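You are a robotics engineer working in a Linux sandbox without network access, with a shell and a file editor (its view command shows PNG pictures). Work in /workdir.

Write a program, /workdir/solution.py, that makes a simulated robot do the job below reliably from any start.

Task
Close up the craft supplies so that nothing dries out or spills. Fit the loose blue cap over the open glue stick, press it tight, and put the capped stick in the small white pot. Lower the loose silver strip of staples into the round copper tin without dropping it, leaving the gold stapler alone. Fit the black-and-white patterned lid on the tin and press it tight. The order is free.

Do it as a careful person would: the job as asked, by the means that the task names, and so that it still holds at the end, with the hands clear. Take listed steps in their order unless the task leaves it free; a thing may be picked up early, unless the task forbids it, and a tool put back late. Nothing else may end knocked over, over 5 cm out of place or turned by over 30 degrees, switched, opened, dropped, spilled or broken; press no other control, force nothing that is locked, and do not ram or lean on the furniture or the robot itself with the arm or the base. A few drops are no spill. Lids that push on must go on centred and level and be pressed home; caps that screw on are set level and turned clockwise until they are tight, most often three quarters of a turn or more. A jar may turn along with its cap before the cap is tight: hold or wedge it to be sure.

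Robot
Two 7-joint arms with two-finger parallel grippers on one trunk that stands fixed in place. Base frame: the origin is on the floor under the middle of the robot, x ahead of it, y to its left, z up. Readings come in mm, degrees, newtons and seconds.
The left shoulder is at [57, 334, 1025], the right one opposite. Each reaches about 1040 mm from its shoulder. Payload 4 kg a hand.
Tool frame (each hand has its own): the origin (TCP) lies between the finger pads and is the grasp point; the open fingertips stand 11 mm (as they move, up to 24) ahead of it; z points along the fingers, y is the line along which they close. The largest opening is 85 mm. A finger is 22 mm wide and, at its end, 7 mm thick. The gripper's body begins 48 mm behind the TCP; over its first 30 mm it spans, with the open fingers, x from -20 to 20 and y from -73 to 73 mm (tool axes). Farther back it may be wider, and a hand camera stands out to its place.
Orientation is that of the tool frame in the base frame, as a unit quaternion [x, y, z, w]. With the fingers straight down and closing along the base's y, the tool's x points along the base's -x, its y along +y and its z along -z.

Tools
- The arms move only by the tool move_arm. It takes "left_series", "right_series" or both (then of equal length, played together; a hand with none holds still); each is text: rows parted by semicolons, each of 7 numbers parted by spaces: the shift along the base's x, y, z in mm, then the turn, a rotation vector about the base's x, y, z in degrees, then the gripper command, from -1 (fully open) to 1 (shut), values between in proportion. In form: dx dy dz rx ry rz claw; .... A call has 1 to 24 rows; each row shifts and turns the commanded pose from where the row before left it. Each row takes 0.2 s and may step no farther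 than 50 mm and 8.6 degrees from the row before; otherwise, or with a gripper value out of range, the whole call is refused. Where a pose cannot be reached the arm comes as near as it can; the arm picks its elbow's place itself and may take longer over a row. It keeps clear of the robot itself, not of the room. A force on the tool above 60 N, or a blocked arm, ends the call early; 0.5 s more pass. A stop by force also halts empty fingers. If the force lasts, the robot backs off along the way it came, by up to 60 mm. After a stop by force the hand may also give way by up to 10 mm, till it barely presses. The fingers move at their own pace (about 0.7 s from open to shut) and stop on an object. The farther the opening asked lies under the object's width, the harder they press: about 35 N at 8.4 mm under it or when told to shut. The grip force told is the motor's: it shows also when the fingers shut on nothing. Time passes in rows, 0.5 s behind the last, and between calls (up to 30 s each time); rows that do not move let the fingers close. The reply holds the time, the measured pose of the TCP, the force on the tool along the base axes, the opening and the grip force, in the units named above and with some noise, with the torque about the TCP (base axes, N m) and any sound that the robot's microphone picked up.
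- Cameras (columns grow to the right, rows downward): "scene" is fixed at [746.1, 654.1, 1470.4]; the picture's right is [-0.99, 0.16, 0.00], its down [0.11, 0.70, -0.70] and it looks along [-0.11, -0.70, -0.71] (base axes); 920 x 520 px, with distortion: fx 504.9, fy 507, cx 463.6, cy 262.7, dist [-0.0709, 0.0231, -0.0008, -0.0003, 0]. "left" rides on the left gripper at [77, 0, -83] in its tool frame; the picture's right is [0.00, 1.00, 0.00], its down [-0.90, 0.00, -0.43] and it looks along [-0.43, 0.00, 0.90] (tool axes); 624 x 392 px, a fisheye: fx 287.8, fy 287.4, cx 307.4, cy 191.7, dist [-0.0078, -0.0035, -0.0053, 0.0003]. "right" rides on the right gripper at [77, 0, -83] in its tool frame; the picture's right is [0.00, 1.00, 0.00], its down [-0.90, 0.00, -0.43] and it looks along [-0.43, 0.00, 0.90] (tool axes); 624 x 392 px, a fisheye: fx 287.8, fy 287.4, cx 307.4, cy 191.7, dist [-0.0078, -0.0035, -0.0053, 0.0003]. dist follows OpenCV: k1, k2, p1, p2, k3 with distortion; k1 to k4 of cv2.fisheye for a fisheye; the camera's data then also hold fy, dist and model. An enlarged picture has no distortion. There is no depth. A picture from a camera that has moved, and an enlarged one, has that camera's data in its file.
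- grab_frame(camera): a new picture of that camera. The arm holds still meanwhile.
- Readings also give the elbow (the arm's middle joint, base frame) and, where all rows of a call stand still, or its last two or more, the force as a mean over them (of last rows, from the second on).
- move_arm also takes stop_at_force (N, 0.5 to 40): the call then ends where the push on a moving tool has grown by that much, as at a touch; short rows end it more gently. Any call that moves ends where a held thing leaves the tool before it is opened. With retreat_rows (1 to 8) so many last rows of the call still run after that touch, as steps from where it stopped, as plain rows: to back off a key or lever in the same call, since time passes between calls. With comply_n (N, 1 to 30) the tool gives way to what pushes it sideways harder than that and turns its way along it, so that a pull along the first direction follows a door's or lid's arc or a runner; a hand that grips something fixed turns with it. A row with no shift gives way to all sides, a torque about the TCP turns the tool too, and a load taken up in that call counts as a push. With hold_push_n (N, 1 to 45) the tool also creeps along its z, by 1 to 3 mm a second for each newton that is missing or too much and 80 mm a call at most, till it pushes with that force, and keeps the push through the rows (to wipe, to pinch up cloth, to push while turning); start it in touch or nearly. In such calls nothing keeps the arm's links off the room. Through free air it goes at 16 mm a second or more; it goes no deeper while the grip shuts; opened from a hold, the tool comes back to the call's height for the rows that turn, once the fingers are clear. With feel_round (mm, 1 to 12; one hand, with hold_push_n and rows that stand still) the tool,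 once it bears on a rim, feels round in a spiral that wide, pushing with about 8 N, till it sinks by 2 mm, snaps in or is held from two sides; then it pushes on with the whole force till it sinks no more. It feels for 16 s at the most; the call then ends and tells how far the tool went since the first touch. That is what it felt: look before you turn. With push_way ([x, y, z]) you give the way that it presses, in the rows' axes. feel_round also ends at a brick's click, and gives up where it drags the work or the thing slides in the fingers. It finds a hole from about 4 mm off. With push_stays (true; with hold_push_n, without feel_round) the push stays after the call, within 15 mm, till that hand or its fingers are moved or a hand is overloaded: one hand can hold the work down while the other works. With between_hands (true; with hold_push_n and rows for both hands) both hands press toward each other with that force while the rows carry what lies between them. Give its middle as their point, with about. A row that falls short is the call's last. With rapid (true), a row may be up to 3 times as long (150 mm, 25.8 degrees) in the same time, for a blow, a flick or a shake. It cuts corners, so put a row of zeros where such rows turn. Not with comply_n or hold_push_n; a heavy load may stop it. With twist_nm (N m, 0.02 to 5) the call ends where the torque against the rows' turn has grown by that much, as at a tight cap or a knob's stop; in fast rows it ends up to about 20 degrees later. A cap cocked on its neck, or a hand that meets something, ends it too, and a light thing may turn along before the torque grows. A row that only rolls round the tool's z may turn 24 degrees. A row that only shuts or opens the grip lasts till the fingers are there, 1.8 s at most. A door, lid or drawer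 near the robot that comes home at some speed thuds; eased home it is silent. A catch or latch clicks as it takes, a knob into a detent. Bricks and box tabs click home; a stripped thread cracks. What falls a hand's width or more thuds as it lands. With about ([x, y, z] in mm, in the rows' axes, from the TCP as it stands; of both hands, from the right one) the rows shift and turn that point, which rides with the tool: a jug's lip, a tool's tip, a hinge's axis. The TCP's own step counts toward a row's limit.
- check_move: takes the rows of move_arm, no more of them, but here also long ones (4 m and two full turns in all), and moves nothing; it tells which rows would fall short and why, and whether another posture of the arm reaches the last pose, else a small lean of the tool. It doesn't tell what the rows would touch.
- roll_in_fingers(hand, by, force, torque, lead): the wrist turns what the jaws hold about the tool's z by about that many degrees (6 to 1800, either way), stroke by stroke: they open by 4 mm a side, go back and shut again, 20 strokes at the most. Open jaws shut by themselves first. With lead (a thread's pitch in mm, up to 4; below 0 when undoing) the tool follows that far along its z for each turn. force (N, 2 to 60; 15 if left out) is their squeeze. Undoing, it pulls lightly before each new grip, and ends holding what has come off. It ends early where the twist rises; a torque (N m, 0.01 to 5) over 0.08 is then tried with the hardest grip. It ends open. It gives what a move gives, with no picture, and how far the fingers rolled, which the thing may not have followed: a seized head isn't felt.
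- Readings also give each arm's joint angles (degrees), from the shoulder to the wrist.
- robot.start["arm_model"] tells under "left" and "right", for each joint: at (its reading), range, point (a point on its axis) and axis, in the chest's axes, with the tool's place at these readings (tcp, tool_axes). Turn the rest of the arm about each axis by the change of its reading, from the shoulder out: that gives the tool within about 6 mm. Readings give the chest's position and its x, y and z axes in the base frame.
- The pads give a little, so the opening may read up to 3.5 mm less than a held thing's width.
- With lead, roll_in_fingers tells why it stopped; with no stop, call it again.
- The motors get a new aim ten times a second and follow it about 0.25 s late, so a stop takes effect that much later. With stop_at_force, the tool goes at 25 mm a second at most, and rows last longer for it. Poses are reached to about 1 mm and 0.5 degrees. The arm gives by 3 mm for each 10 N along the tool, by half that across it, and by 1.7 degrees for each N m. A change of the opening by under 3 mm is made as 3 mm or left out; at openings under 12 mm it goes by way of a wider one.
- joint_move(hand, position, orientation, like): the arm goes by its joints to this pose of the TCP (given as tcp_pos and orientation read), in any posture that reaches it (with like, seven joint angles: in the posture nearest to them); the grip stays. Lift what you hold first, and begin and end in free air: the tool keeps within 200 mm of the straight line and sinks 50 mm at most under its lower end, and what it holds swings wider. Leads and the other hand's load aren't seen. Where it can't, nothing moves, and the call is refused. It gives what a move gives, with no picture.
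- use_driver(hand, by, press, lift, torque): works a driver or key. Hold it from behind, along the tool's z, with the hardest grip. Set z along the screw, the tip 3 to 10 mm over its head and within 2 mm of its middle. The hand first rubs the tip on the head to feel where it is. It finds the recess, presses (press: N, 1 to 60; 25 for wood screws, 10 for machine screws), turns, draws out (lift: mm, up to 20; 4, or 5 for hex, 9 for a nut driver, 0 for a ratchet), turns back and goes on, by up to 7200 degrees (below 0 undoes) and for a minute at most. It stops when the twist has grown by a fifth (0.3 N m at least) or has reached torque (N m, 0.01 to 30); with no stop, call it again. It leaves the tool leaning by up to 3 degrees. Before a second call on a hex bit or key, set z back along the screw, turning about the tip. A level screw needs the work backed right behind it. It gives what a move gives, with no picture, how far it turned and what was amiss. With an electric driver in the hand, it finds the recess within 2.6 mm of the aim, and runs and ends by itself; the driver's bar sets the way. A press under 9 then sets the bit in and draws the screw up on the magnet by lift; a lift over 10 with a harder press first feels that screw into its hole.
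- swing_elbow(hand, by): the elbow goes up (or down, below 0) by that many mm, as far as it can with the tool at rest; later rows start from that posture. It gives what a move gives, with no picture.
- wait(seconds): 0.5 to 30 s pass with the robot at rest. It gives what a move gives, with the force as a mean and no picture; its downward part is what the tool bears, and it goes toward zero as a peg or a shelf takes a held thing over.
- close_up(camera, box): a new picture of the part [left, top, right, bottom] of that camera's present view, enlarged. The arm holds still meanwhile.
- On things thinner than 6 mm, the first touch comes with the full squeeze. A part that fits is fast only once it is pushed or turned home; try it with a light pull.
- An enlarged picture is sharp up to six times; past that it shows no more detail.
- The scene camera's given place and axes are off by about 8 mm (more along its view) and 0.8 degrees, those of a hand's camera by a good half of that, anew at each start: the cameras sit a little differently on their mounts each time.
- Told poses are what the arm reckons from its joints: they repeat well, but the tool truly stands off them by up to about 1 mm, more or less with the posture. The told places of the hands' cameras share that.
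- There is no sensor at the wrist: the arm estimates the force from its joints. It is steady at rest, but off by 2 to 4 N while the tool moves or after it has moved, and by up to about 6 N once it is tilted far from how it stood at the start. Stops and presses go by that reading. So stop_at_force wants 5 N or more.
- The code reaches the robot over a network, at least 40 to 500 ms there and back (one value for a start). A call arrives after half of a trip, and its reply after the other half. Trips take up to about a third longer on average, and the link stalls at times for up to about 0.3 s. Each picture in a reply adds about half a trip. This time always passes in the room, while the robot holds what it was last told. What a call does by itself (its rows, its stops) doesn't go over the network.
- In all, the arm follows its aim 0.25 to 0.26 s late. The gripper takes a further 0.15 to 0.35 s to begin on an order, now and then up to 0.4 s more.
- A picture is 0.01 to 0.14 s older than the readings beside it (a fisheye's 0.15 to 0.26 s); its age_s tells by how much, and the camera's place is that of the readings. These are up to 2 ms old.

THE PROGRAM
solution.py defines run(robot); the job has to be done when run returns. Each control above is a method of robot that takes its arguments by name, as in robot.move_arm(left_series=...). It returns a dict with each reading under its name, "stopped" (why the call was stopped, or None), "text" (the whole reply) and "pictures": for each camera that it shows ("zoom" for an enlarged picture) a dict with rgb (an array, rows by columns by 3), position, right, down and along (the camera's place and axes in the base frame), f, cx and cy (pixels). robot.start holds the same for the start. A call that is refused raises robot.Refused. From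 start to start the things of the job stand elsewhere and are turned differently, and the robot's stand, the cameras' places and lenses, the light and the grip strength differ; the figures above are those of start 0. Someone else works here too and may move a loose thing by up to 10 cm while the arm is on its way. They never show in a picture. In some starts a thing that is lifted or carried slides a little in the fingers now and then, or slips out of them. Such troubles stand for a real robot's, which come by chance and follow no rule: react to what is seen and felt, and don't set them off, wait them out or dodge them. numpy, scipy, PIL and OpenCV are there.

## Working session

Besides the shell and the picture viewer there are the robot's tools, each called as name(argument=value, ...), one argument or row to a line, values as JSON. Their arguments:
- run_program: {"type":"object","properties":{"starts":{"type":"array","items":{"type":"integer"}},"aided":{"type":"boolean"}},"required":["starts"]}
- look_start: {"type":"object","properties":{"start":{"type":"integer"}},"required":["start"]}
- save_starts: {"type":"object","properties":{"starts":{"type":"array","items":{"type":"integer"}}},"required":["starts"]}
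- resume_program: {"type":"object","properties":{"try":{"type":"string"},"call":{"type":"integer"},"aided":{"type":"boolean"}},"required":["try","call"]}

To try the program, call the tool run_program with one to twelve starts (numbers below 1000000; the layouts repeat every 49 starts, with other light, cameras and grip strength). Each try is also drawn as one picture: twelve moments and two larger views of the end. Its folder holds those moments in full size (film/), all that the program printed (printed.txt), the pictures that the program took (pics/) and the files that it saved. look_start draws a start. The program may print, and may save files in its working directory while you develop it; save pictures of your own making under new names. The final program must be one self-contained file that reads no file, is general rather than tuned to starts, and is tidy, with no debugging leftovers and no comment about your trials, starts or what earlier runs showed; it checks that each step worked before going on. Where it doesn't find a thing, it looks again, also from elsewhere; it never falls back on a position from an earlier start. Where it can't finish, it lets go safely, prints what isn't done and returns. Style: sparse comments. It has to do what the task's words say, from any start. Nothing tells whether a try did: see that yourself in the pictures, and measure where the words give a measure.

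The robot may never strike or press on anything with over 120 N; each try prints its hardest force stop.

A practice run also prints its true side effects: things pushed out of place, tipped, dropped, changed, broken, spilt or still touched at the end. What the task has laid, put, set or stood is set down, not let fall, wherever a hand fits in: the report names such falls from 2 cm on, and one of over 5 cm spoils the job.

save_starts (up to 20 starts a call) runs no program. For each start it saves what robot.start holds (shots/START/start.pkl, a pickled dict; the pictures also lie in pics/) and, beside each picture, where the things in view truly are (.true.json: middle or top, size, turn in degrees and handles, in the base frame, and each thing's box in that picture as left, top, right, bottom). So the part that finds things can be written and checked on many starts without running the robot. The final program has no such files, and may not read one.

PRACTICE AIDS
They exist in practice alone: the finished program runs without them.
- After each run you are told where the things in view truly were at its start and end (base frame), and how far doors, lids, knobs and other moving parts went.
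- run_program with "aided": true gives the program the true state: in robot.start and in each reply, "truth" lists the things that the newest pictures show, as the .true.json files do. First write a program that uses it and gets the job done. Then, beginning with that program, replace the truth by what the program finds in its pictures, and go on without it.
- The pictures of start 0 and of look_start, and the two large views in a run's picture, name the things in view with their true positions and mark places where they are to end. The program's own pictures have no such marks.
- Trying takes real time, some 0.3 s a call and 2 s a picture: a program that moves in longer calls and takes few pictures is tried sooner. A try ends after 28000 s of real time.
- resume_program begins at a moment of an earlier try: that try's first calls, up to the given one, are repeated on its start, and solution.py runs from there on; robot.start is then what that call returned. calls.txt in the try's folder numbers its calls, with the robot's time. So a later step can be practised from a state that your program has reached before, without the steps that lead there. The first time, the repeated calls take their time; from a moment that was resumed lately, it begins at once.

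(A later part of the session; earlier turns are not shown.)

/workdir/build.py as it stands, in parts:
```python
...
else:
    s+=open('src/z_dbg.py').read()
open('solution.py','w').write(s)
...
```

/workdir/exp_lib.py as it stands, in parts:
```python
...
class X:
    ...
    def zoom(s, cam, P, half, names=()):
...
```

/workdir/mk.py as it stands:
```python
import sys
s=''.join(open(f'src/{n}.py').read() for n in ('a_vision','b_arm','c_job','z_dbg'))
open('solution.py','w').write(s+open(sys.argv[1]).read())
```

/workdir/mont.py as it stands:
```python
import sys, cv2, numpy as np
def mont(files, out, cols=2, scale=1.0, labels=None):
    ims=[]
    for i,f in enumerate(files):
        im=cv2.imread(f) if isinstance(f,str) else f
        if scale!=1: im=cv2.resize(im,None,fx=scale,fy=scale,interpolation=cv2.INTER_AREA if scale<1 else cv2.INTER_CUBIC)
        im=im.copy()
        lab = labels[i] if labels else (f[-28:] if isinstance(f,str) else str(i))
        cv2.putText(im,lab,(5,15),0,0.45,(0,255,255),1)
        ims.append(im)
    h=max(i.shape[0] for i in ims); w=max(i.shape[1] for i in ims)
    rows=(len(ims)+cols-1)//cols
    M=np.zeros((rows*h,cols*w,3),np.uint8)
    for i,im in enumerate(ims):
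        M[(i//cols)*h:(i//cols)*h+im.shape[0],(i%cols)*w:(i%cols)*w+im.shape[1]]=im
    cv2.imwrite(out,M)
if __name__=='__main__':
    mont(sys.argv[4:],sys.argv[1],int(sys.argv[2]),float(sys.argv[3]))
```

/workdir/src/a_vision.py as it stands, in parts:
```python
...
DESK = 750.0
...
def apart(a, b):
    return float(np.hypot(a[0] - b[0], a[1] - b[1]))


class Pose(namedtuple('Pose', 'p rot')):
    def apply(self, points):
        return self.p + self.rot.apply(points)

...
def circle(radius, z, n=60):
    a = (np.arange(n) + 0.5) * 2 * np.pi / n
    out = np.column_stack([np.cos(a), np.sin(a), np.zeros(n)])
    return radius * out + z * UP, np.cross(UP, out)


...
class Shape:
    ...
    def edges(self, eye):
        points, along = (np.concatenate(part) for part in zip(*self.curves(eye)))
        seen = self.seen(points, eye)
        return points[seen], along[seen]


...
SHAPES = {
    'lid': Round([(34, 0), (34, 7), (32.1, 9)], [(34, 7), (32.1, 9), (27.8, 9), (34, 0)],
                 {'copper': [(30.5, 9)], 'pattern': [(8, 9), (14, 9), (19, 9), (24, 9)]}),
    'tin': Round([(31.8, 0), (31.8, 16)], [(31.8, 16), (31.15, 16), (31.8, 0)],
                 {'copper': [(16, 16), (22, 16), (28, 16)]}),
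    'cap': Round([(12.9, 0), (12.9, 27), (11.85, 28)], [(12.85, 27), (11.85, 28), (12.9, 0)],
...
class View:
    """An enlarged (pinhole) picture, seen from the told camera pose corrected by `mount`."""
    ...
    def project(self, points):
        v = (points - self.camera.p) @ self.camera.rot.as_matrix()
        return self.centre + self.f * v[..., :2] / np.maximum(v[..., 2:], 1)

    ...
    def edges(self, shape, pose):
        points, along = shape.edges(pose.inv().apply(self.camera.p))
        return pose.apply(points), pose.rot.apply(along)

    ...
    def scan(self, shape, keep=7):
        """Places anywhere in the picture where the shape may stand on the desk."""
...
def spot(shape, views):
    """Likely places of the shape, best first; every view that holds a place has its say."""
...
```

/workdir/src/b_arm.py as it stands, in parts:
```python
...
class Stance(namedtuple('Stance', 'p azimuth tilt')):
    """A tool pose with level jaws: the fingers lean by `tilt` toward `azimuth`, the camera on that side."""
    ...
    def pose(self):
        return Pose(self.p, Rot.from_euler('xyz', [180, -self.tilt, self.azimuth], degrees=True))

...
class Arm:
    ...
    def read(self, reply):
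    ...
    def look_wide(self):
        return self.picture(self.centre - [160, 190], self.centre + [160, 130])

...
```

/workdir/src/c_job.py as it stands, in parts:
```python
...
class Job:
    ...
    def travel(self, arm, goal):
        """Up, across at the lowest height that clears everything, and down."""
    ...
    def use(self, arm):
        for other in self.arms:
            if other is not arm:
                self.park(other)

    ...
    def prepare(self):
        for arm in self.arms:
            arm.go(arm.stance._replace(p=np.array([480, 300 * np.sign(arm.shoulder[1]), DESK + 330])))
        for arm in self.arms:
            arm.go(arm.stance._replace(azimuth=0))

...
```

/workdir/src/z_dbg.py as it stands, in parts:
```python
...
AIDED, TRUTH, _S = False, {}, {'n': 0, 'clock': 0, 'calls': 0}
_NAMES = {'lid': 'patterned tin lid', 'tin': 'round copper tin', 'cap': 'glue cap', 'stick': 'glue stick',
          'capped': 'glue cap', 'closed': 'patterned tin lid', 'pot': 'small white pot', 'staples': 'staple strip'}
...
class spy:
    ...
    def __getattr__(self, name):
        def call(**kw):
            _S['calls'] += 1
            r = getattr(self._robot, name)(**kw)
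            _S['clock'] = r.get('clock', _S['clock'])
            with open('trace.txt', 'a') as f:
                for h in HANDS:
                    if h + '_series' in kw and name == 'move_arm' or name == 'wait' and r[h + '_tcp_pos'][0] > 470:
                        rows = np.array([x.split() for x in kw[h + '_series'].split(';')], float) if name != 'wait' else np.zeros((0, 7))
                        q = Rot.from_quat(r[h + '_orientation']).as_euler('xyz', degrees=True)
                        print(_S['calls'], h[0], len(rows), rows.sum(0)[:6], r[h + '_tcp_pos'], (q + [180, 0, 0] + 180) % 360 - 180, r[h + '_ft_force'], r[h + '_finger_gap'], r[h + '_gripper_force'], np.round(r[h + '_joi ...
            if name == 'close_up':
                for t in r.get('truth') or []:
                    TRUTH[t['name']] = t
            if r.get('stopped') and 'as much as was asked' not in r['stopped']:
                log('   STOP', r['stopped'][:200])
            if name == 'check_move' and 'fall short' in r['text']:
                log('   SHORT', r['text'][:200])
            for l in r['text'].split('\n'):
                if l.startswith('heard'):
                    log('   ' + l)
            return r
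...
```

run_program(
  starts=[3,5],
  aided=true,
)

```text
start 3: the program ran to its end; ended at 517 s after 426 calls; force stops 0; side effects: none; picture: runs/015_start3/film.png
truly, at the start (base frame, mm): glue stick middle [656.0, -253.0, 790.0], turned -6.0 degrees; white cup top [713.0, 56.0, 754.0], turned -6.0 degrees; staple strip middle [588.0, 182.0, 753.0], turned -39.0 degrees; copper tin top [791.0, 284.0, 751.0], turned 0.0 degrees; round copper tin middle [791.0, 284.0, 758.0], turned 0.0 degrees; glue cap middle [730.0, -140.0, 764.0], turned -90.0 degrees; small white pot middle [713.0, 56.0, 785.0], turned -6.0 degrees; patterned tin lid middle [691.0, 190.0, 754.0], turned -90.0 degrees
truly, at the end (base frame, mm): glue stick middle [656.0, -253.0, 790.0], turned -6.0 degrees; white cup top [713.0, 56.0, 754.0], turned -6.0 degrees; staple strip middle [588.0, 182.0, 753.0], turned -39.0 degrees; copper tin top [791.0, 284.0, 751.0], turned 0.0 degrees; round copper tin middle [791.0, 284.0, 758.0], turned 0.0 degrees; glue cap middle [730.0, -140.0, 764.0], turned -90.0 degrees; double-sided tape roll middle [888.0, -188.0, 754.0], turned 177.0 degrees; small white pot middle [713.0, 56.0, 785.0], turned -6.0 degrees; wide script tape roll middle [925.0, -101.0, 770.0], turned -121.0 degrees; botanical book page middle [958.0, -178.0, 750.0], its own corners [[870.0, -140.0, 750.0], [905.0, -258.0, 750.0], [1047.0, -216.0, 750.0], [1012.0, -98.0, 750.0]], 100% lying open; playground photo middle [961.0, -158.0, 751.0], its own corners [[899.0, -130.0, 751.0], [913.0, -206.0, 751.0], [1023.0, -185.0, 751.0], [1009.0, -110.0, 751.0]], 100% lying open; poem page middle [985.0, -256.0, 751.0], its own corners [[933.0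, -145.0, 751.0], [866.0, -285.0, 750.0], [1037.0, -365.0, 763.0], [1105.0, -228.0, 750.0]], 100% lying open; small kraft tape roll middle [960.0, -73.0, 756.0], turned -168.0 degrees; navy tape roll middle [1015.0, -144.0, 757.0], turned -74.0 degrees; charcoal tape roll middle [1032.0, -192.0, 761.0], turned -27.0 degrees; peach paper sheet middle [1034.0, -207.0, 750.0], its own corners [[935.0, -159.0, 750.0], [964.0, -292.0, 750.0], [1133.0, -256.0, 750.0], [1105.0, -122.0, 750.0]], 100% lying open
truly, parts that move: bead page marker turns from -100 (shut) to 100 (open) degrees: 0.4 at the start, 0.4 to 0.4 on the way, 0.4 at the end; bead page marker turns from -100 (shut) to 100 (open) degrees: 0.4 at the start, 0.4 to 0.4 on the way, 0.4 at the end; squared page turns from 0 (shut) to 180 (open) degrees: 180 at the start, 180 to 180 on the way, 180 at the end; journal front cover turns from 0 (shut) to 180 (open) degrees: 180 at the start, 180 to 180 on the way, 180 at the end
A [0.1 0.2 0.3 0.3 0.3 0.3 0.3 0.4 0.5 0.6 0.7 0.8 0.9 1.2] [0.1 0.2 0.2 0.3 0.4 0.4 0.4 0.5 0.5 0.5 0.5 0.6 0.7 0.9] -0.1 [0.2 0.2 0.4]
B [0.1 0.1 0.2 0.2 0.2 0.2 0.3 0.3 0.5 0.5 0.7 0.8 0.9 1. ] [0.  0.1 0.1 0.2 0.2 0.2 0.3 0.3 0.4 0.5 0.5 0.7 0.8 0.9] -0.3 [0.2 0.2 0.4]
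C [0.1 0.1 0.1 0.2 0.2 0.3 0.3 0.4 0.4 0.4 0.4 0.5 0.7 0.8] [0.1 0.2 0.2 0.3 0.3 0.4 0.4 0.4 0.5 0.6 0.6 0.6 0.7 0.7] -0.1 [0.2 0.2 0.2]
D [0.1 0.1 0.2 0.2 0.3 0.3 0.3 0.3 0.4 0.4 0.7 0.7 0.8 0.9] [0.2 0.2 0.2 0.3 0.4 0.4 0.4 0.5 0.6 0.7 0.7 0.7 0.8 1.1] -0.0 [0.2 0.2 0.4]
E [0.1 0.2 0.2 0.2 0.2 0.3 0.3 0.3 0.3 0.4 0.4 0.7 0.8 0.8] [0.1 0.3 0.3 0.3 0.4 0.4 0.4 0.4 0.5 0.6 0.7 0.7 0.7 0.8] 0.2 [0.2 0.2 0.4]

start 5: the program ran to its end; ended at 484 s after 440 calls; force stops 0; side effects: none; picture: runs/015_start5/film.png
truly, at the start (base frame, mm): glue stick middle [652.0, 12.0, 790.0], turned -71.0 degrees; white cup top [846.0, 11.0, 754.0], turned 176.0 degrees; staple strip middle [819.0, -127.0, 753.0], turned 122.0 degrees; copper tin top [720.0, 202.0, 751.0], turned -7.0 degrees; round copper tin middle [720.0, 202.0, 758.0], turned -7.0 degrees
truly, at the end (base frame, mm): glue stick middle [652.0, 12.0, 790.0], turned -71.0 degrees; white cup top [846.0, 11.0, 754.0], turned 176.0 degrees; staple strip middle [819.0, -127.0, 753.0], turned 122.0 degrees; copper tin top [720.0, 202.0, 751.0], turned -7.0 degrees; round copper tin middle [720.0, 202.0, 758.0], turned -7.0 degrees; glue cap middle [780.0, -240.0, 764.0], turned -90.0 degrees; double-sided tape roll middle [938.0, -288.0, 754.0], turned 177.0 degrees; wide script tape roll middle [975.0, -201.0, 770.0], turned -121.0 degrees; small white pot middle [846.0, 11.0, 785.0], turned 176.0 degrees; botanical book page middle [1008.0, -278.0, 750.0], its own corners [[920.0, -241.0, 750.0], [955.0, -358.0, 750.0], [1097.0, -316.0, 750.0], [1062.0, -198.0, 750.0]], 100% lying open; playground photo middle [1011.0, -258.0, 751.0], its own corners [[949.0, -231.0, 751.0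], [963.0, -306.0, 751.0], [1073.0, -285.0, 751.0], [1059.0, -210.0, 751.0]], 100% lying open; patterned tin lid middle [745.0, 90.0, 754.0], turned -90.0 degrees; small kraft tape roll middle [1010.0, -174.0, 756.0], turned -168.0 degrees; poem page middle [1035.0, -356.0, 751.0], its own corners [[983.0, -245.0, 751.0], [916.0, -385.0, 750.0], [1087.0, -465.0, 763.0], [1155.0, -328.0, 750.0]], 100% lying open; navy tape roll middle [1065.0, -244.0, 757.0], turned -74.0 degrees
truly, parts that move: bead page marker turns from -100 (shut) to 100 (open) degrees: 0.4 at the start, 0.4 to 0.4 on the way, 0.4 at the end; bead page marker turns from -100 (shut) to 100 (open) degrees: 0.4 at the start, 0.4 to 0.4 on the way, 0.4 at the end; squared page turns from 0 (shut) to 180 (open) degrees: 180 at the start, 180 to 180 on the way, 180 at the end; bead page marker turns from -100 (shut) to 100 (open) degrees: 0.4 at the start, 0.4 to 0.4 on the way, 0.4 at the end
A [0.1 0.2 0.2 0.3 0.3 0.3 0.4 0.5 0.6 0.6 0.7 0.8 0.8 0.8] [0.1 0.1 0.2 0.2 0.3 0.3 0.3 0.3 0.5 0.5 0.6 0.6 0.6 0.8] -0.2 [0.2 0.2 0.2]
B [0.1 0.1 0.1 0.2 0.2 0.3 0.4 0.4 0.4 0.5 0.5 0.5 0.7 0.8] [0.1 0.1 0.2 0.3 0.3 0.3 0.4 0.4 0.5 0.5 0.6 0.6 0.6 0.7] -0.2 [0.2 0.2 0.2]
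C [0.  0.1 0.2 0.2 0.3 0.3 0.4 0.4 0.4 0.5 0.7 0.8 0.8 0.9] [0.2 0.2 0.3 0.4 0.4 0.4 0.5 0.5 0.5 0.6 0.6 0.7 0.7 0.8] -0.2 [0.2 0.1 0.2]
D [0.1 0.1 0.2 0.3 0.3 0.3 0.4 0.4 0.5 0.5 0.5 0.6 0.6 0.7] [0.2 0.2 0.3 0.3 0.4 0.4 0.4 0.4 0.4 0.5 0.6 0.6 0.7 0.7] -0.2 [0.2 0.1 0.2]
E [0.1 0.2 0.2 0.3 0.3 0.3 0.5 0.5 0.5 0.7 0.8 0.8 0.8 1. ] [0.  0.1 0.2 0.3 0.4 0.4 0.4 0.4 0.6 0.7 0.7 0.8 0.9 1. ] -0.3 [0.2 0.2 0.2]
```

```bash
cd /workdir && ls runs/014_start9/pics | head -8 && cat runs/014_start9/pics/*017*.json | head -c 700; echo; sed -n 1,8p runs/014_start9/log.txt | cut -c1-200; ls shots | wc -l; F=$(ls runs/014_start9/pics/*zoom.png | head -4); python3 mont.py tmp/m.png 2 0.8 $F; python3 -c "
import cv2;print(cv2.imread('$(echo $F | cut -d' ' -f1)').shape)"
```

```text
000_left.json
000_left.png
000_right.json
000_right.png
000_scene.json
000_scene.png
014_zoom.json
014_zoom.png
{"position": [619.5, 230.2, 1180.1], "right": [-0.0028, -1.0, -0.0011], "down": [-0.9968, 0.0029, -0.0805], "along": [0.0805, 0.0009, -0.9968], "f": 405.9, "cx": 313.0, "cy": 386.3, "age_s": 0.176}
6 16s ===== survey
22 36s spot lid [(0.91, ([710.,  92.]))] err[-6.8  2.4] tilt0 z[750.0, 759.0]
22 36s spot tin [(0.77, ([842., 174.])), (0.61, ([827., 194.]))] err[1.7 0.2] tilt0 z[750.0, 766.0]
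22 36s spot cap [(0.77, ([ 787., -238.])), (0.3, ([ 998., -249.]))] err[6.6 2.2] tilt0 z[750.0, 778.0]
22 36s spot stick [(0.69, ([ 642., -206.]))] err[2.4 1.9] tilt0 z[750.0, 831.0]
22 36s spot pot [(0.9, ([807., -94.])), (0.71, ([ 796., -107.]))] err[2.2 1.2] tilt0 z[750.0, 820.0]
22 36s spot staples [(0.42, ([993., 102.])), (0.34, ([1007.,  122.]))] err[281.4 -68.5] tilt0 z[750.0, 756.0]
22 36s ===== calibrate_hands
49
(624, 624, 3)
```

View /workdir/tmp/m.png

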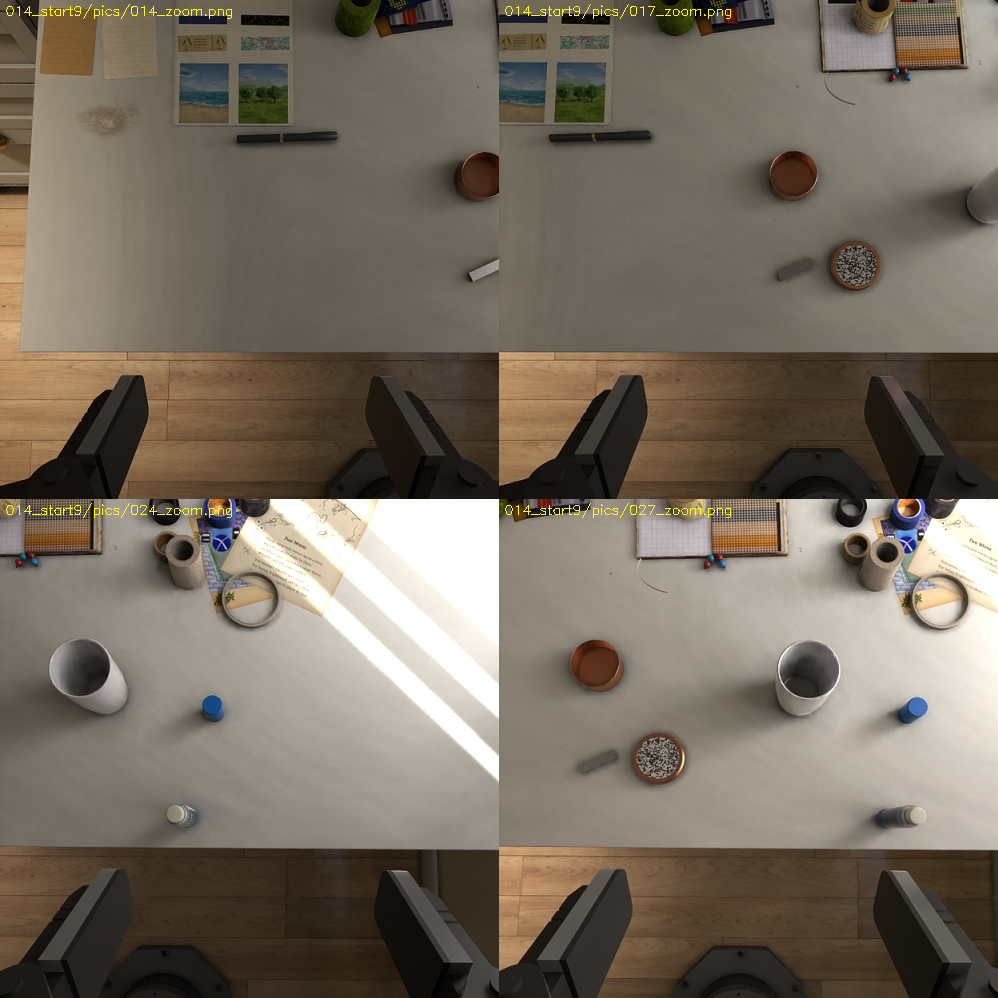

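```bash
cd /workdir && python3 - <<'EOF'
import re
s=open('src/z_dbg.py').read()
s=s.replace("""                for t in r.get('truth') or []:
                    TRUTH[t['name']] = t
""","""                for t in r.get('truth') or []:
                    TRUTH[t['name']] = t
                import pickle
                with open('looks.pkl', 'ab') as f:
                    pickle.dump(dict(call=_S['calls'], camera=kw['camera'], box=kw['box'], truth=[t for t in r.get('truth') or [] if t['name'] in list(_NAMES.values()) + ['white cup']],
                                     tcp=r.get(kw['camera'] + '_tcp_pos'), quat=r.get(kw['camera'] + '_orientation')), f)
""")
open('src/z_dbg.py','w').write(s)
EOF
cat > tmp/e2.py <<'EOF'

def run(robot):
    robot = spy(robot)
    job = Job(robot)
    job.prepare()
    for arm, ys in zip(job.arms, ((490, 230), (-290, -30))):
        job.use(arm)
        for y in ys:
            job.travel(arm, Stance(np.array([595, y, DESK + 320]), 0, 30))
            arm.look_wide()
    job.travel(arm, Stance(np.array([300, -300, DESK + 320]), 0, 0))
    robot.close_up(camera='right', box=[280, 280, 340, 340])
EOF
python3 mk.py tmp/e2.py; python3 mont.py tmp/m.png 3 0.5 $(ls runs/014_start3/v*staples.jpg runs/014_start5/v*staples.jpg | head -6)
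```

```text
(no output)
```

run_program(
  starts=[2,4,6,8,10,11,12,13,15,16,17,18],
  aided=true,
)

```text
start 2: the program ran to its end; ended at 39 s after 23 calls; force stops 0; side effects: none; picture: runs/016_start2/film.png
truly, at the start (base frame, mm): glue stick middle [644.0, -17.0, 790.0], turned 153.0 degrees; white cup top [832.0, -22.0, 754.0], turned -76.0 degrees; staple strip middle [773.0, 229.0, 753.0], turned 164.0 degrees; copper tin top [701.0, 508.0, 751.0], turned 116.0 degrees; round copper tin middle [701.0, 508.0, 758.0], turned 116.0 degrees
truly, at the end (base frame, mm): glue stick middle [644.0, -17.0, 790.0], turned 153.0 degrees; white cup top [832.0, -22.0, 754.0], turned -76.0 degrees; staple strip middle [773.0, 229.0, 753.0], turned 164.0 degrees; copper tin top [701.0, 508.0, 751.0], turned 116.0 degrees; round copper tin middle [701.0, 508.0, 758.0], turned 116.0 degrees; patterned tin lid middle [660.0, 268.0, 754.0], turned -90.0 degrees

start 4: the program ran to its end; ended at 40 s after 24 calls; force stops 0; side effects: none; picture: runs/016_start4/film.png
truly, at the start (base frame, mm): glue stick middle [722.0, -97.0, 790.0], turned 109.0 degrees; staple strip middle [764.0, -39.0, 753.0], turned -114.0 degrees; copper tin top [704.0, 445.0, 751.0], turned -22.0 degrees; round copper tin middle [704.0, 445.0, 758.0], turned -22.0 degrees; glue cap middle [780.0, -240.0, 764.0], turned -90.0 degrees; patterned tin lid middle [660.0, 248.0, 754.0], turned -90.0 degrees
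truly, at the end (base frame, mm): glue stick middle [722.0, -97.0, 790.0], turned 109.0 degrees; staple strip middle [764.0, -39.0, 753.0], turned -114.0 degrees; copper tin top [704.0, 445.0, 751.0], turned -22.0 degrees; round copper tin middle [704.0, 445.0, 758.0], turned -22.0 degrees; patterned tin lid middle [660.0, 248.0, 754.0], turned -90.0 degrees

start 6: the program ran to its end; ended at 42 s after 24 calls; force stops 0; side effects: none; picture: runs/016_start6/film.png
truly, at the start (base frame, mm): glue stick middle [737.0, 159.0, 790.0], turned -169.0 degrees; white cup top [714.0, -6.0, 754.0], turned 40.0 degrees; staple strip middle [855.0, 311.0, 753.0], turned -33.0 degrees; copper tin top [763.0, 301.0, 751.0], turned 29.0 degrees; round copper tin middle [763.0, 301.0, 758.0], turned 29.0 degrees; patterned tin lid middle [660.0, 319.0, 754.0], turned -90.0 degrees; small white pot middle [714.0, -6.0, 785.0], turned 40.0 degrees
truly, at the end (base frame, mm): glue stick middle [737.0, 159.0, 790.0], turned -169.0 degrees; white cup top [714.0, -6.0, 754.0], turned 40.0 degrees; staple strip middle [855.0, 311.0, 753.0], turned -33.0 degrees; copper tin top [763.0, 301.0, 751.0], turned 29.0 degrees; round copper tin middle [763.0, 301.0, 758.0], turned 29.0 degrees; patterned tin lid middle [660.0, 319.0, 754.0], turned -90.0 degrees

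start 8: the program ran to its end; ended at 50 s after 25 calls; force stops 0; side effects: none; picture: runs/016_start8/film.png
truly, at the start (base frame, mm): glue stick middle [780.0, 66.0, 790.0], turned 129.0 degrees; white cup top [905.0, 11.0, 754.0], turned -179.0 degrees; staple strip middle [706.0, -192.0, 753.0], turned -39.0 degrees; copper tin top [748.0, 397.0, 751.0], turned -134.0 degrees; round copper tin middle [748.0, 397.0, 758.0], turned -134.0 degrees
truly, at the end (base frame, mm): glue stick middle [780.0, 66.0, 790.0], turned 129.0 degrees; white cup top [905.0, 11.0, 754.0], turned -179.0 degrees; staple strip middle [706.0, -192.0, 753.0], turned -39.0 degrees; copper tin top [748.0, 397.0, 751.0], turned -134.0 degrees; round copper tin middle [748.0, 397.0, 758.0], turned -134.0 degrees

start 10: the program ran to its end; ended at 40 s after 24 calls; force stops 0; side effects: none; picture: runs/016_start10/film.png
truly, at the start (base frame, mm): glue stick middle [691.0, -378.0, 790.0], turned 102.0 degrees; staple strip middle [605.0, -128.0, 753.0], turned -150.0 degrees; copper tin top [588.0, 215.0, 751.0], turned 58.0 degrees; round copper tin middle [588.0, 215.0, 758.0], turned 58.0 degrees; patterned tin lid middle [610.0, 40.0, 754.0], turned -90.0 degrees; glue cap middle [730.0, -240.0, 764.0], turned -90.0 degrees; small white pot middle [724.0, -57.0, 785.0], turned 134.0 degrees
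truly, at the end (base frame, mm): glue stick middle [691.0, -378.0, 790.0], turned 102.0 degrees; staple strip middle [605.0, -128.0, 753.0], turned -150.0 degrees; copper tin top [588.0, 215.0, 751.0], turned 58.0 degrees; round copper tin middle [588.0, 215.0, 758.0], turned 58.0 degrees

start 11: the program ran to its end; ended at 43 s after 23 calls; force stops 0; side effects: none; picture: runs/016_start11/film.png
truly, at the start (base frame, mm): glue stick middle [693.0, -99.0, 790.0], turned 83.0 degrees; white cup top [646.0, 157.0, 754.0], turned -115.0 degrees; staple strip middle [752.0, 386.0, 753.0], turned -133.0 degrees; copper tin top [783.0, 263.0, 751.0], turned 68.0 degrees; round copper tin middle [783.0, 263.0, 758.0], turned 68.0 degrees; patterned tin lid middle [660.0, 275.0, 754.0], turned -90.0 degrees; small white pot middle [646.0, 157.0, 785.0], turned -115.0 degrees
truly, at the end (base frame, mm): glue stick middle [693.0, -99.0, 790.0], turned 83.0 degrees; white cup top [646.0, 157.0, 754.0], turned -115.0 degrees; staple strip middle [752.0, 386.0, 753.0], turned -133.0 degrees; copper tin top [783.0, 263.0, 751.0], turned 68.0 degrees; round copper tin middle [783.0, 263.0, 758.0], turned 68.0 degrees; patterned tin lid middle [660.0, 275.0, 754.0], turned -90.0 degrees; small white pot middle [646.0, 157.0, 785.0], turned -115.0 degrees

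start 12: the program ran to its end; ended at 41 s after 24 calls; force stops 0; side effects: none; picture: runs/016_start12/film.png
truly, at the start (base frame, mm): glue stick middle [598.0, 82.0, 790.0], turned -4.0 degrees; white cup top [650.0, -52.0, 754.0], turned 95.0 degrees; staple strip middle [634.0, 200.0, 753.0], turned 4.0 degrees; copper tin top [621.0, 471.0, 751.0], turned -120.0 degrees; round copper tin middle [621.0, 471.0, 758.0], turned -120.0 degrees; small white pot middle [650.0, -52.0, 785.0], turned 95.0 degrees; patterned tin lid middle [610.0, 264.0, 754.0], turned -90.0 degrees
truly, at the end (base frame, mm): glue stick middle [598.0, 82.0, 790.0], turned -4.0 degrees; white cup top [650.0, -52.0, 754.0], turned 95.0 degrees; staple strip middle [634.0, 200.0, 753.0], turned 4.0 degrees; copper tin top [621.0, 471.0, 751.0], turned -120.0 degrees; round copper tin middle [621.0, 471.0, 758.0], turned -120.0 degrees; patterned tin lid middle [610.0, 264.0, 754.0], turned -90.0 degrees

start 13: the program ran to its end; ended at 43 s after 24 calls; force stops 0; side effects: none; picture: runs/016_start13/film.png
truly, at the start (base frame, mm): glue stick middle [770.0, 94.0, 790.0], turned 137.0 degrees; white cup top [644.0, -48.0, 754.0], turned -81.0 degrees; staple strip middle [674.0, 222.0, 753.0], turned 162.0 degrees; copper tin top [634.0, 343.0, 751.0], turned 153.0 degrees; round copper tin middle [634.0, 343.0, 758.0], turned 153.0 degrees; patterned tin lid middle [660.0, 159.0, 754.0], turned -90.0 degrees; small white pot middle [644.0, -48.0, 785.0], turned -81.0 degrees
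truly, at the end (base frame, mm): glue stick middle [770.0, 94.0, 790.0], turned 137.0 degrees; white cup top [644.0, -48.0, 754.0], turned -81.0 degrees; staple strip middle [674.0, 222.0, 753.0], turned 162.0 degrees; copper tin top [634.0, 343.0, 751.0], turned 153.0 degrees; round copper tin middle [634.0, 343.0, 758.0], turned 153.0 degrees; patterned tin lid middle [660.0, 159.0, 754.0], turned -90.0 degrees

start 15: the program ran to its end; ended at 41 s after 23 calls; force stops 0; side effects: none; picture: runs/016_start15/film.png
truly, at the start (base frame, mm): glue stick middle [730.0, -182.0, 790.0], turned 175.0 degrees; white cup top [800.0, -82.0, 754.0], turned -176.0 degrees; staple strip middle [633.0, -294.0, 753.0], turned -19.0 degrees; copper tin top [822.0, 197.0, 751.0], turned 108.0 degrees; round copper tin middle [822.0, 197.0, 758.0], turned 108.0 degrees; patterned tin lid middle [660.0, -16.0, 754.0], turned -90.0 degrees; glue cap middle [780.0, -240.0, 764.0], turned -90.0 degrees; small white pot middle [800.0, -82.0, 785.0], turned -176.0 degrees
truly, at the end (base frame, mm): glue stick middle [730.0, -182.0, 790.0], turned 175.0 degrees; white cup top [800.0, -82.0, 754.0], turned -176.0 degrees; staple strip middle [633.0, -294.0, 753.0], turned -19.0 degrees; copper tin top [822.0, 197.0, 751.0], turned 108.0 degrees; round copper tin middle [822.0, 197.0, 758.0], turned 108.0 degrees

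start 16: the program ran to its end; ended at 47 s after 24 calls; force stops 0; side effects: none; picture: runs/016_start16/film.png
truly, at the start (base frame, mm): glue stick middle [773.0, -376.0, 790.0], turned -50.0 degrees; staple strip middle [612.0, -204.0, 753.0], turned 150.0 degrees; copper tin top [632.0, 254.0, 751.0], turned 175.0 degrees; round copper tin middle [632.0, 254.0, 758.0], turned 175.0 degrees; patterned tin lid middle [610.0, 17.0, 754.0], turned -90.0 degrees
truly, at the end (base frame, mm): glue stick middle [773.0, -376.0, 790.0], turned -50.0 degrees; staple strip middle [612.0, -204.0, 753.0], turned 150.0 degrees; copper tin top [632.0, 254.0, 751.0], turned 175.0 degrees; round copper tin middle [632.0, 254.0, 758.0], turned 175.0 degrees

start 17: the program ran to its end; ended at 49 s after 24 calls; force stops 0; side effects: none; picture: runs/016_start17/film.png
truly, at the start (base frame, mm): glue stick middle [646.0, -118.0, 790.0], turned 7.0 degrees; staple strip middle [831.0, -47.0, 753.0], turned 163.0 degrees; copper tin top [650.0, 369.0, 751.0], turned -30.0 degrees; round copper tin middle [650.0, 369.0, 758.0], turned -30.0 degrees; patterned tin lid middle [660.0, 175.0, 754.0], turned -90.0 degrees; small white pot middle [707.0, 75.0, 785.0], turned 28.0 degrees
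truly, at the end (base frame, mm): glue stick middle [646.0, -118.0, 790.0], turned 7.0 degrees; white cup top [707.0, 75.0, 754.0], turned 28.0 degrees; staple strip middle [831.0, -47.0, 753.0], turned 163.0 degrees; copper tin top [650.0, 369.0, 751.0], turned -30.0 degrees; round copper tin middle [650.0, 369.0, 758.0], turned -30.0 degrees; patterned tin lid middle [660.0, 175.0, 754.0], turned -90.0 degrees

start 18: the program ran to its end; ended at 41 s after 24 calls; force stops 0; side effects: none; picture: runs/016_start18/film.png
truly, at the start (base frame, mm): glue stick middle [710.0, -83.0, 790.0], turned -86.0 degrees; white cup top [634.0, -105.0, 754.0], turned -113.0 degrees; staple strip middle [586.0, 269.0, 753.0], turned 170.0 degrees; copper tin top [682.0, 292.0, 751.0], turned 101.0 degrees; round copper tin middle [682.0, 292.0, 758.0], turned 101.0 degrees; small white pot middle [634.0, -105.0, 785.0], turned -113.0 degrees; patterned tin lid middle [610.0, 147.0, 754.0], turned -90.0 degrees; glue cap middle [730.0, -140.0, 764.0], turned -90.0 degrees
truly, at the end (base frame, mm): glue stick middle [710.0, -83.0, 790.0], turned -86.0 degrees; white cup top [634.0, -105.0, 754.0], turned -113.0 degrees; staple strip middle [586.0, 269.0, 753.0], turned 170.0 degrees; copper tin top [682.0, 292.0, 751.0], turned 101.0 degrees; round copper tin middle [682.0, 292.0, 758.0], turned 101.0 degrees; patterned tin lid middle [610.0, 147.0, 754.0], turned -90.0 degrees
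```

View /workdir/tmp/m.png

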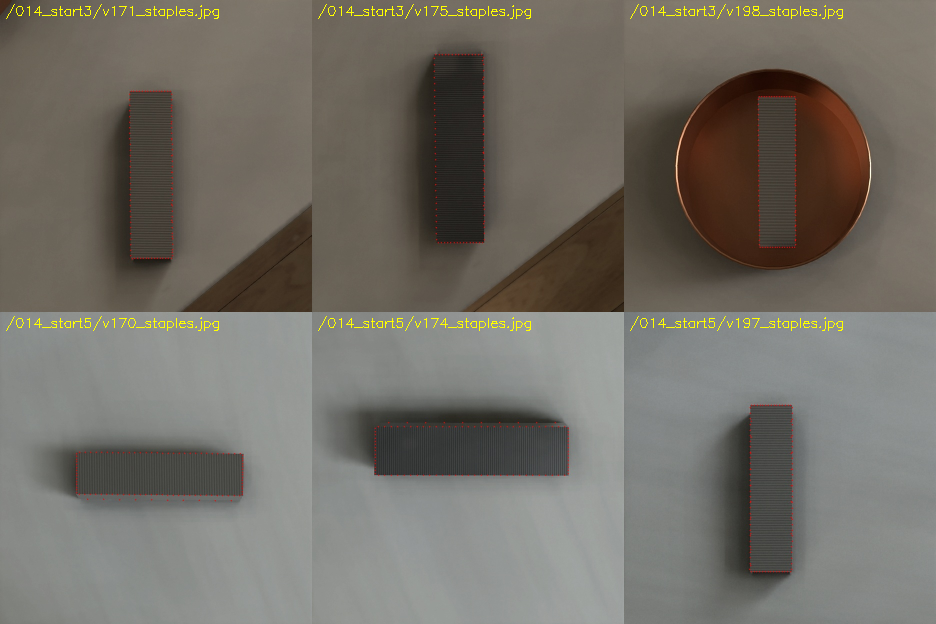

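```bash
cd /workdir && cat > ds.py <<'EOF'
import pickle,glob,json,os,cv2,numpy as np
NAMES={'lid': 'patterned tin lid', 'tin': 'round copper tin', 'cap': 'glue cap', 'stick': 'glue stick','pot': 'small white pot', 'staples': 'staple strip'}
def pic(f):
    d=json.load(open(f[:-4]+'.json')); d['rgb']=cv2.imread(f)[...,::-1].copy(); return d
def looks(d):
    out=[]
    with open(d+'/looks.pkl','rb') as f:
        while True:
            try: out.append(pickle.load(f))
            except EOFError: break
    fs=sorted(glob.glob(d+'/pics/*_zoom.png'))
    for o,f in zip(out,fs): o['file']=f
    return out
def surveys():
    for s in (0,3,7,14,29,48):
        d=pickle.load(open(f'runs/008_start{s}/data.pkl','rb'))
        sv=[e for e in d if e['tag']=='survey']; T={}
        for e in sv:
            for t in e['truth']: T[t['name']]=t.get('centre',t.get('top'))
        T.setdefault('small white pot',T.get('white cup'))
        yield f'008_{s}',[e['pic'] for e in sv],{k:T.get(v) for k,v in NAMES.items()}
    yield '014_9',[pic(f) for f in sorted(glob.glob('runs/014_start9/pics/*zoom.png'))[:4]],dict(lid=[716,90],tin=[840,174],cap=[780,-240],stick=[640,-208],pot=[805,-95],staples=[712,171])
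    for d in sorted(glob.glob('runs/*/looks.pkl')):
        d=os.path.dirname(d); L=looks(d)[:4]; T={}
        if len(L)<4 or 'file' not in L[3] or L[0]['box'][2]-L[0]['box'][0]<300: continue
        for e in L:
            for t in e['truth']: T[t['name']]=t.get('centre',t.get('top'))
        if not T: continue
        T.setdefault('small white pot',T.get('white cup'))
        yield d[5:].replace('start',''),[pic(e['file']) for e in L],{k:T.get(v) for k,v in NAMES.items()}
EOF
cat > t3.py <<'EOF'
import sys,time; sys.path.insert(0,'src')
from a_vision import *
import ds
from multiprocessing import Pool
cv2.setNumThreads(1)
I=Pose(np.zeros(3),Rot.identity())
names=sys.argv[1].split(',') if len(sys.argv)>1 and sys.argv[1]!='all' else list(ds.NAMES)
def one(a):
    tag,pics,T=a
    vs=[View(p,I) for p in pics]; t0=time.time(); out=[]
    for n in names:
        c=spot(SHAPES[n],vs)
        if T[n] is None: out.append(f'{n} ?'); continue
        good=max([x.score for x in c if apart(x.pose.p,T[n])<15]+[0])
        bad=max([(round(float(x.score),2),tuple(x.pose.p[:2].astype(int).tolist())) for x in c if apart(x.pose.p,T[n])>=45]+[(0,)])
        out.append(f'{n[:3]} {good:.2f}'+(f'/{bad[0]:.2f}' if bad[0]>0.15 else '')+(f' {bad[1:]} !!!' if good<max(0.35,bad[0]+0.1) else ''))
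    return '%s %.0fs '%(tag,time.time()-t0)+' | '.join(out)
if __name__=='__main__':
    S=[s for s in ds.surveys() if len(sys.argv)<3 or any(s[0].startswith(k) for k in sys.argv[2:])]
    with Pool(2) as p:
        for r in p.imap(one,S): print(r)
EOF
python3 t3.py
```

```text
008_0 11s lid 0.96 | tin 0.77/0.27 | cap 0.73/0.54 | sti 0.59/0.18 | pot 0.94/0.46 | sta 0.74/0.39
008_3 11s lid 0.93 | tin 0.77/0.22 | cap 0.80/0.27 | sti 0.58/0.16 | pot 0.90/0.53 | sta 0.68/0.41
008_7 11s lid 0.92 | tin 0.78/0.28 | cap 0.80/0.31 | sti 0.60/0.27 | pot 0.76/0.57 | sta 0.75/0.30
008_14 11s lid 0.91 | tin 0.82/0.20 | cap 0.65/0.30 | sti 0.57 | pot 0.88/0.51 | sta 0.72/0.38
008_29 11s lid 0.93 | tin 0.89/0.27 | cap 0.73/0.53 | sti 0.45/0.28 | pot 0.90/0.54 | sta 0.74/0.42
008_48 11s lid 0.92 | tin 0.82/0.27 | cap 0.76/0.38 | sti 0.58/0.17 | pot 0.86/0.49 | sta 0.79/0.35
014_9 11s lid 0.91 | tin 0.77/0.28 | cap 0.77/0.30 | sti 0.69/0.16 | pot 0.90/0.49 | sta 0.00/0.42 ((993, 102),) !!!
016_10 11s lid 0.92 | tin 0.76/0.18 | cap 0.79/0.30 | sti 0.50/0.20 | pot 0.92/0.60 | sta 0.78/0.38
016_11 11s lid 0.93 | tin 0.84/0.31 | cap 0.75/0.47 | sti 0.52/0.20 | pot 0.69/0.55 | sta 0.80/0.38
016_12 11s lid 0.91 | tin 0.91/0.28 | cap 0.80/0.37 | sti 0.75/0.17 | pot 0.87/0.60 | sta 0.73/0.43
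016_13 10s lid 0.89 | tin 0.72/0.27 | cap 0.76/0.28 | sti 0.66/0.19 | pot 0.66/0.53 | sta 0.67/0.39
016_15 11s lid 0.90 | tin 0.85/0.27 | cap 0.85/0.44 | sti 0.65/0.17 | pot 0.91/0.57 | sta 0.70/0.39
016_16 11s lid 0.92 | tin 0.81/0.23 | cap 0.82/0.27 | sti 0.42/0.20 | pot 0.88/0.50 | sta 0.72/0.39
016_17 11s lid 0.92 | tin 0.79/0.27 | cap 0.79/0.48 | sti 0.61/0.19 | pot 0.90/0.55 | sta 0.78/0.44
016_18 11s lid 0.90 | tin 0.79 | cap 0.80/0.42 | sti 0.53/0.19 | pot 0.91/0.56 | sta 0.65/0.38
016_2 11s lid 0.89 | tin 0.82/0.22 | cap 0.76/0.39 | sti 0.61/0.17 | pot 0.77/0.51 | sta 0.72/0.44
016_4 11s lid 0.95 | tin 0.81/0.24 | cap 0.80/0.53 | sti 0.56/0.17 | pot 0.89/0.49 | sta 0.67/0.36
016_6 11s lid 0.96 | tin 0.81/0.25 | cap 0.77/0.49 | sti 0.64/0.21 | pot 0.81/0.55 | sta 0.71/0.38
016_8 10s lid 0.96 | tin 0.83/0.20 | cap 0.78/0.35 | sti 0.70/0.18 | pot 0.84/0.44 | sta 0.76/0.38
```

```bash
cd /workdir && cat > t5.py <<'EOF'
import sys,time; sys.path.insert(0,'src')
from a_vision import *
import ds, mont
from multiprocessing import Pool
cv2.setNumThreads(1)
I=Pose(np.zeros(3),Rot.identity())
def crop(v,shape,pose):
    im=np.clip(np.exp(v.log)-15,0,255).astype(np.uint8)[...,::-1].copy()
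    c=v.project(pose.apply([[0,0,shape.height]]))[0]
    M=np.array([[1.2,0,78-1.2*c[0]],[0,1.2,78-1.2*c[1]]]); im=cv2.warpAffine(im,M,(156,156))
    for uv in v.project(v.edges(shape,pose)[0])[::3]:
        q=M@[*uv,1]; cv2.circle(im,(int(q[0]),int(q[1])),0,(0,0,255),-1)
    return im
def one(a):
    tag,pics,T=a
    vs=[View(p,I) for p in pics]; out=[]
    for n in sys.argv[1].split(','):
        c=[(x,v) for v in vs for x in v.scan(SHAPES[n])]
        for sel in ([e for e in c if apart(e[0].pose.p,T[n])<15],[e for e in c if apart(e[0].pose.p,T[n])>=45]):
            if sel:
                x,v=max(sel,key=lambda e:e[0].score); out.append((crop(v,SHAPES[n],x.pose),'%s %.2f %d'%(tag,x.score,x.pose.p[0])))
            else: out.append((np.zeros((156,156,3),np.uint8),''))
    return out
if __name__=='__main__':
    S=[s for s in ds.surveys() if any(s[0]==k for k in sys.argv[2:])]
    with Pool(2) as p: R=sum(p.map(one,S),[])
    mont.mont([r[0] for r in R],'tmp/m.png',2*len(sys.argv[1].split(',')),1,[r[1] for r in R])
EOF
python3 t5.py pot,cap,staples,stick 008_0 008_7 008_29 016_11 016_13 016_16
```

```text
(no output)
```

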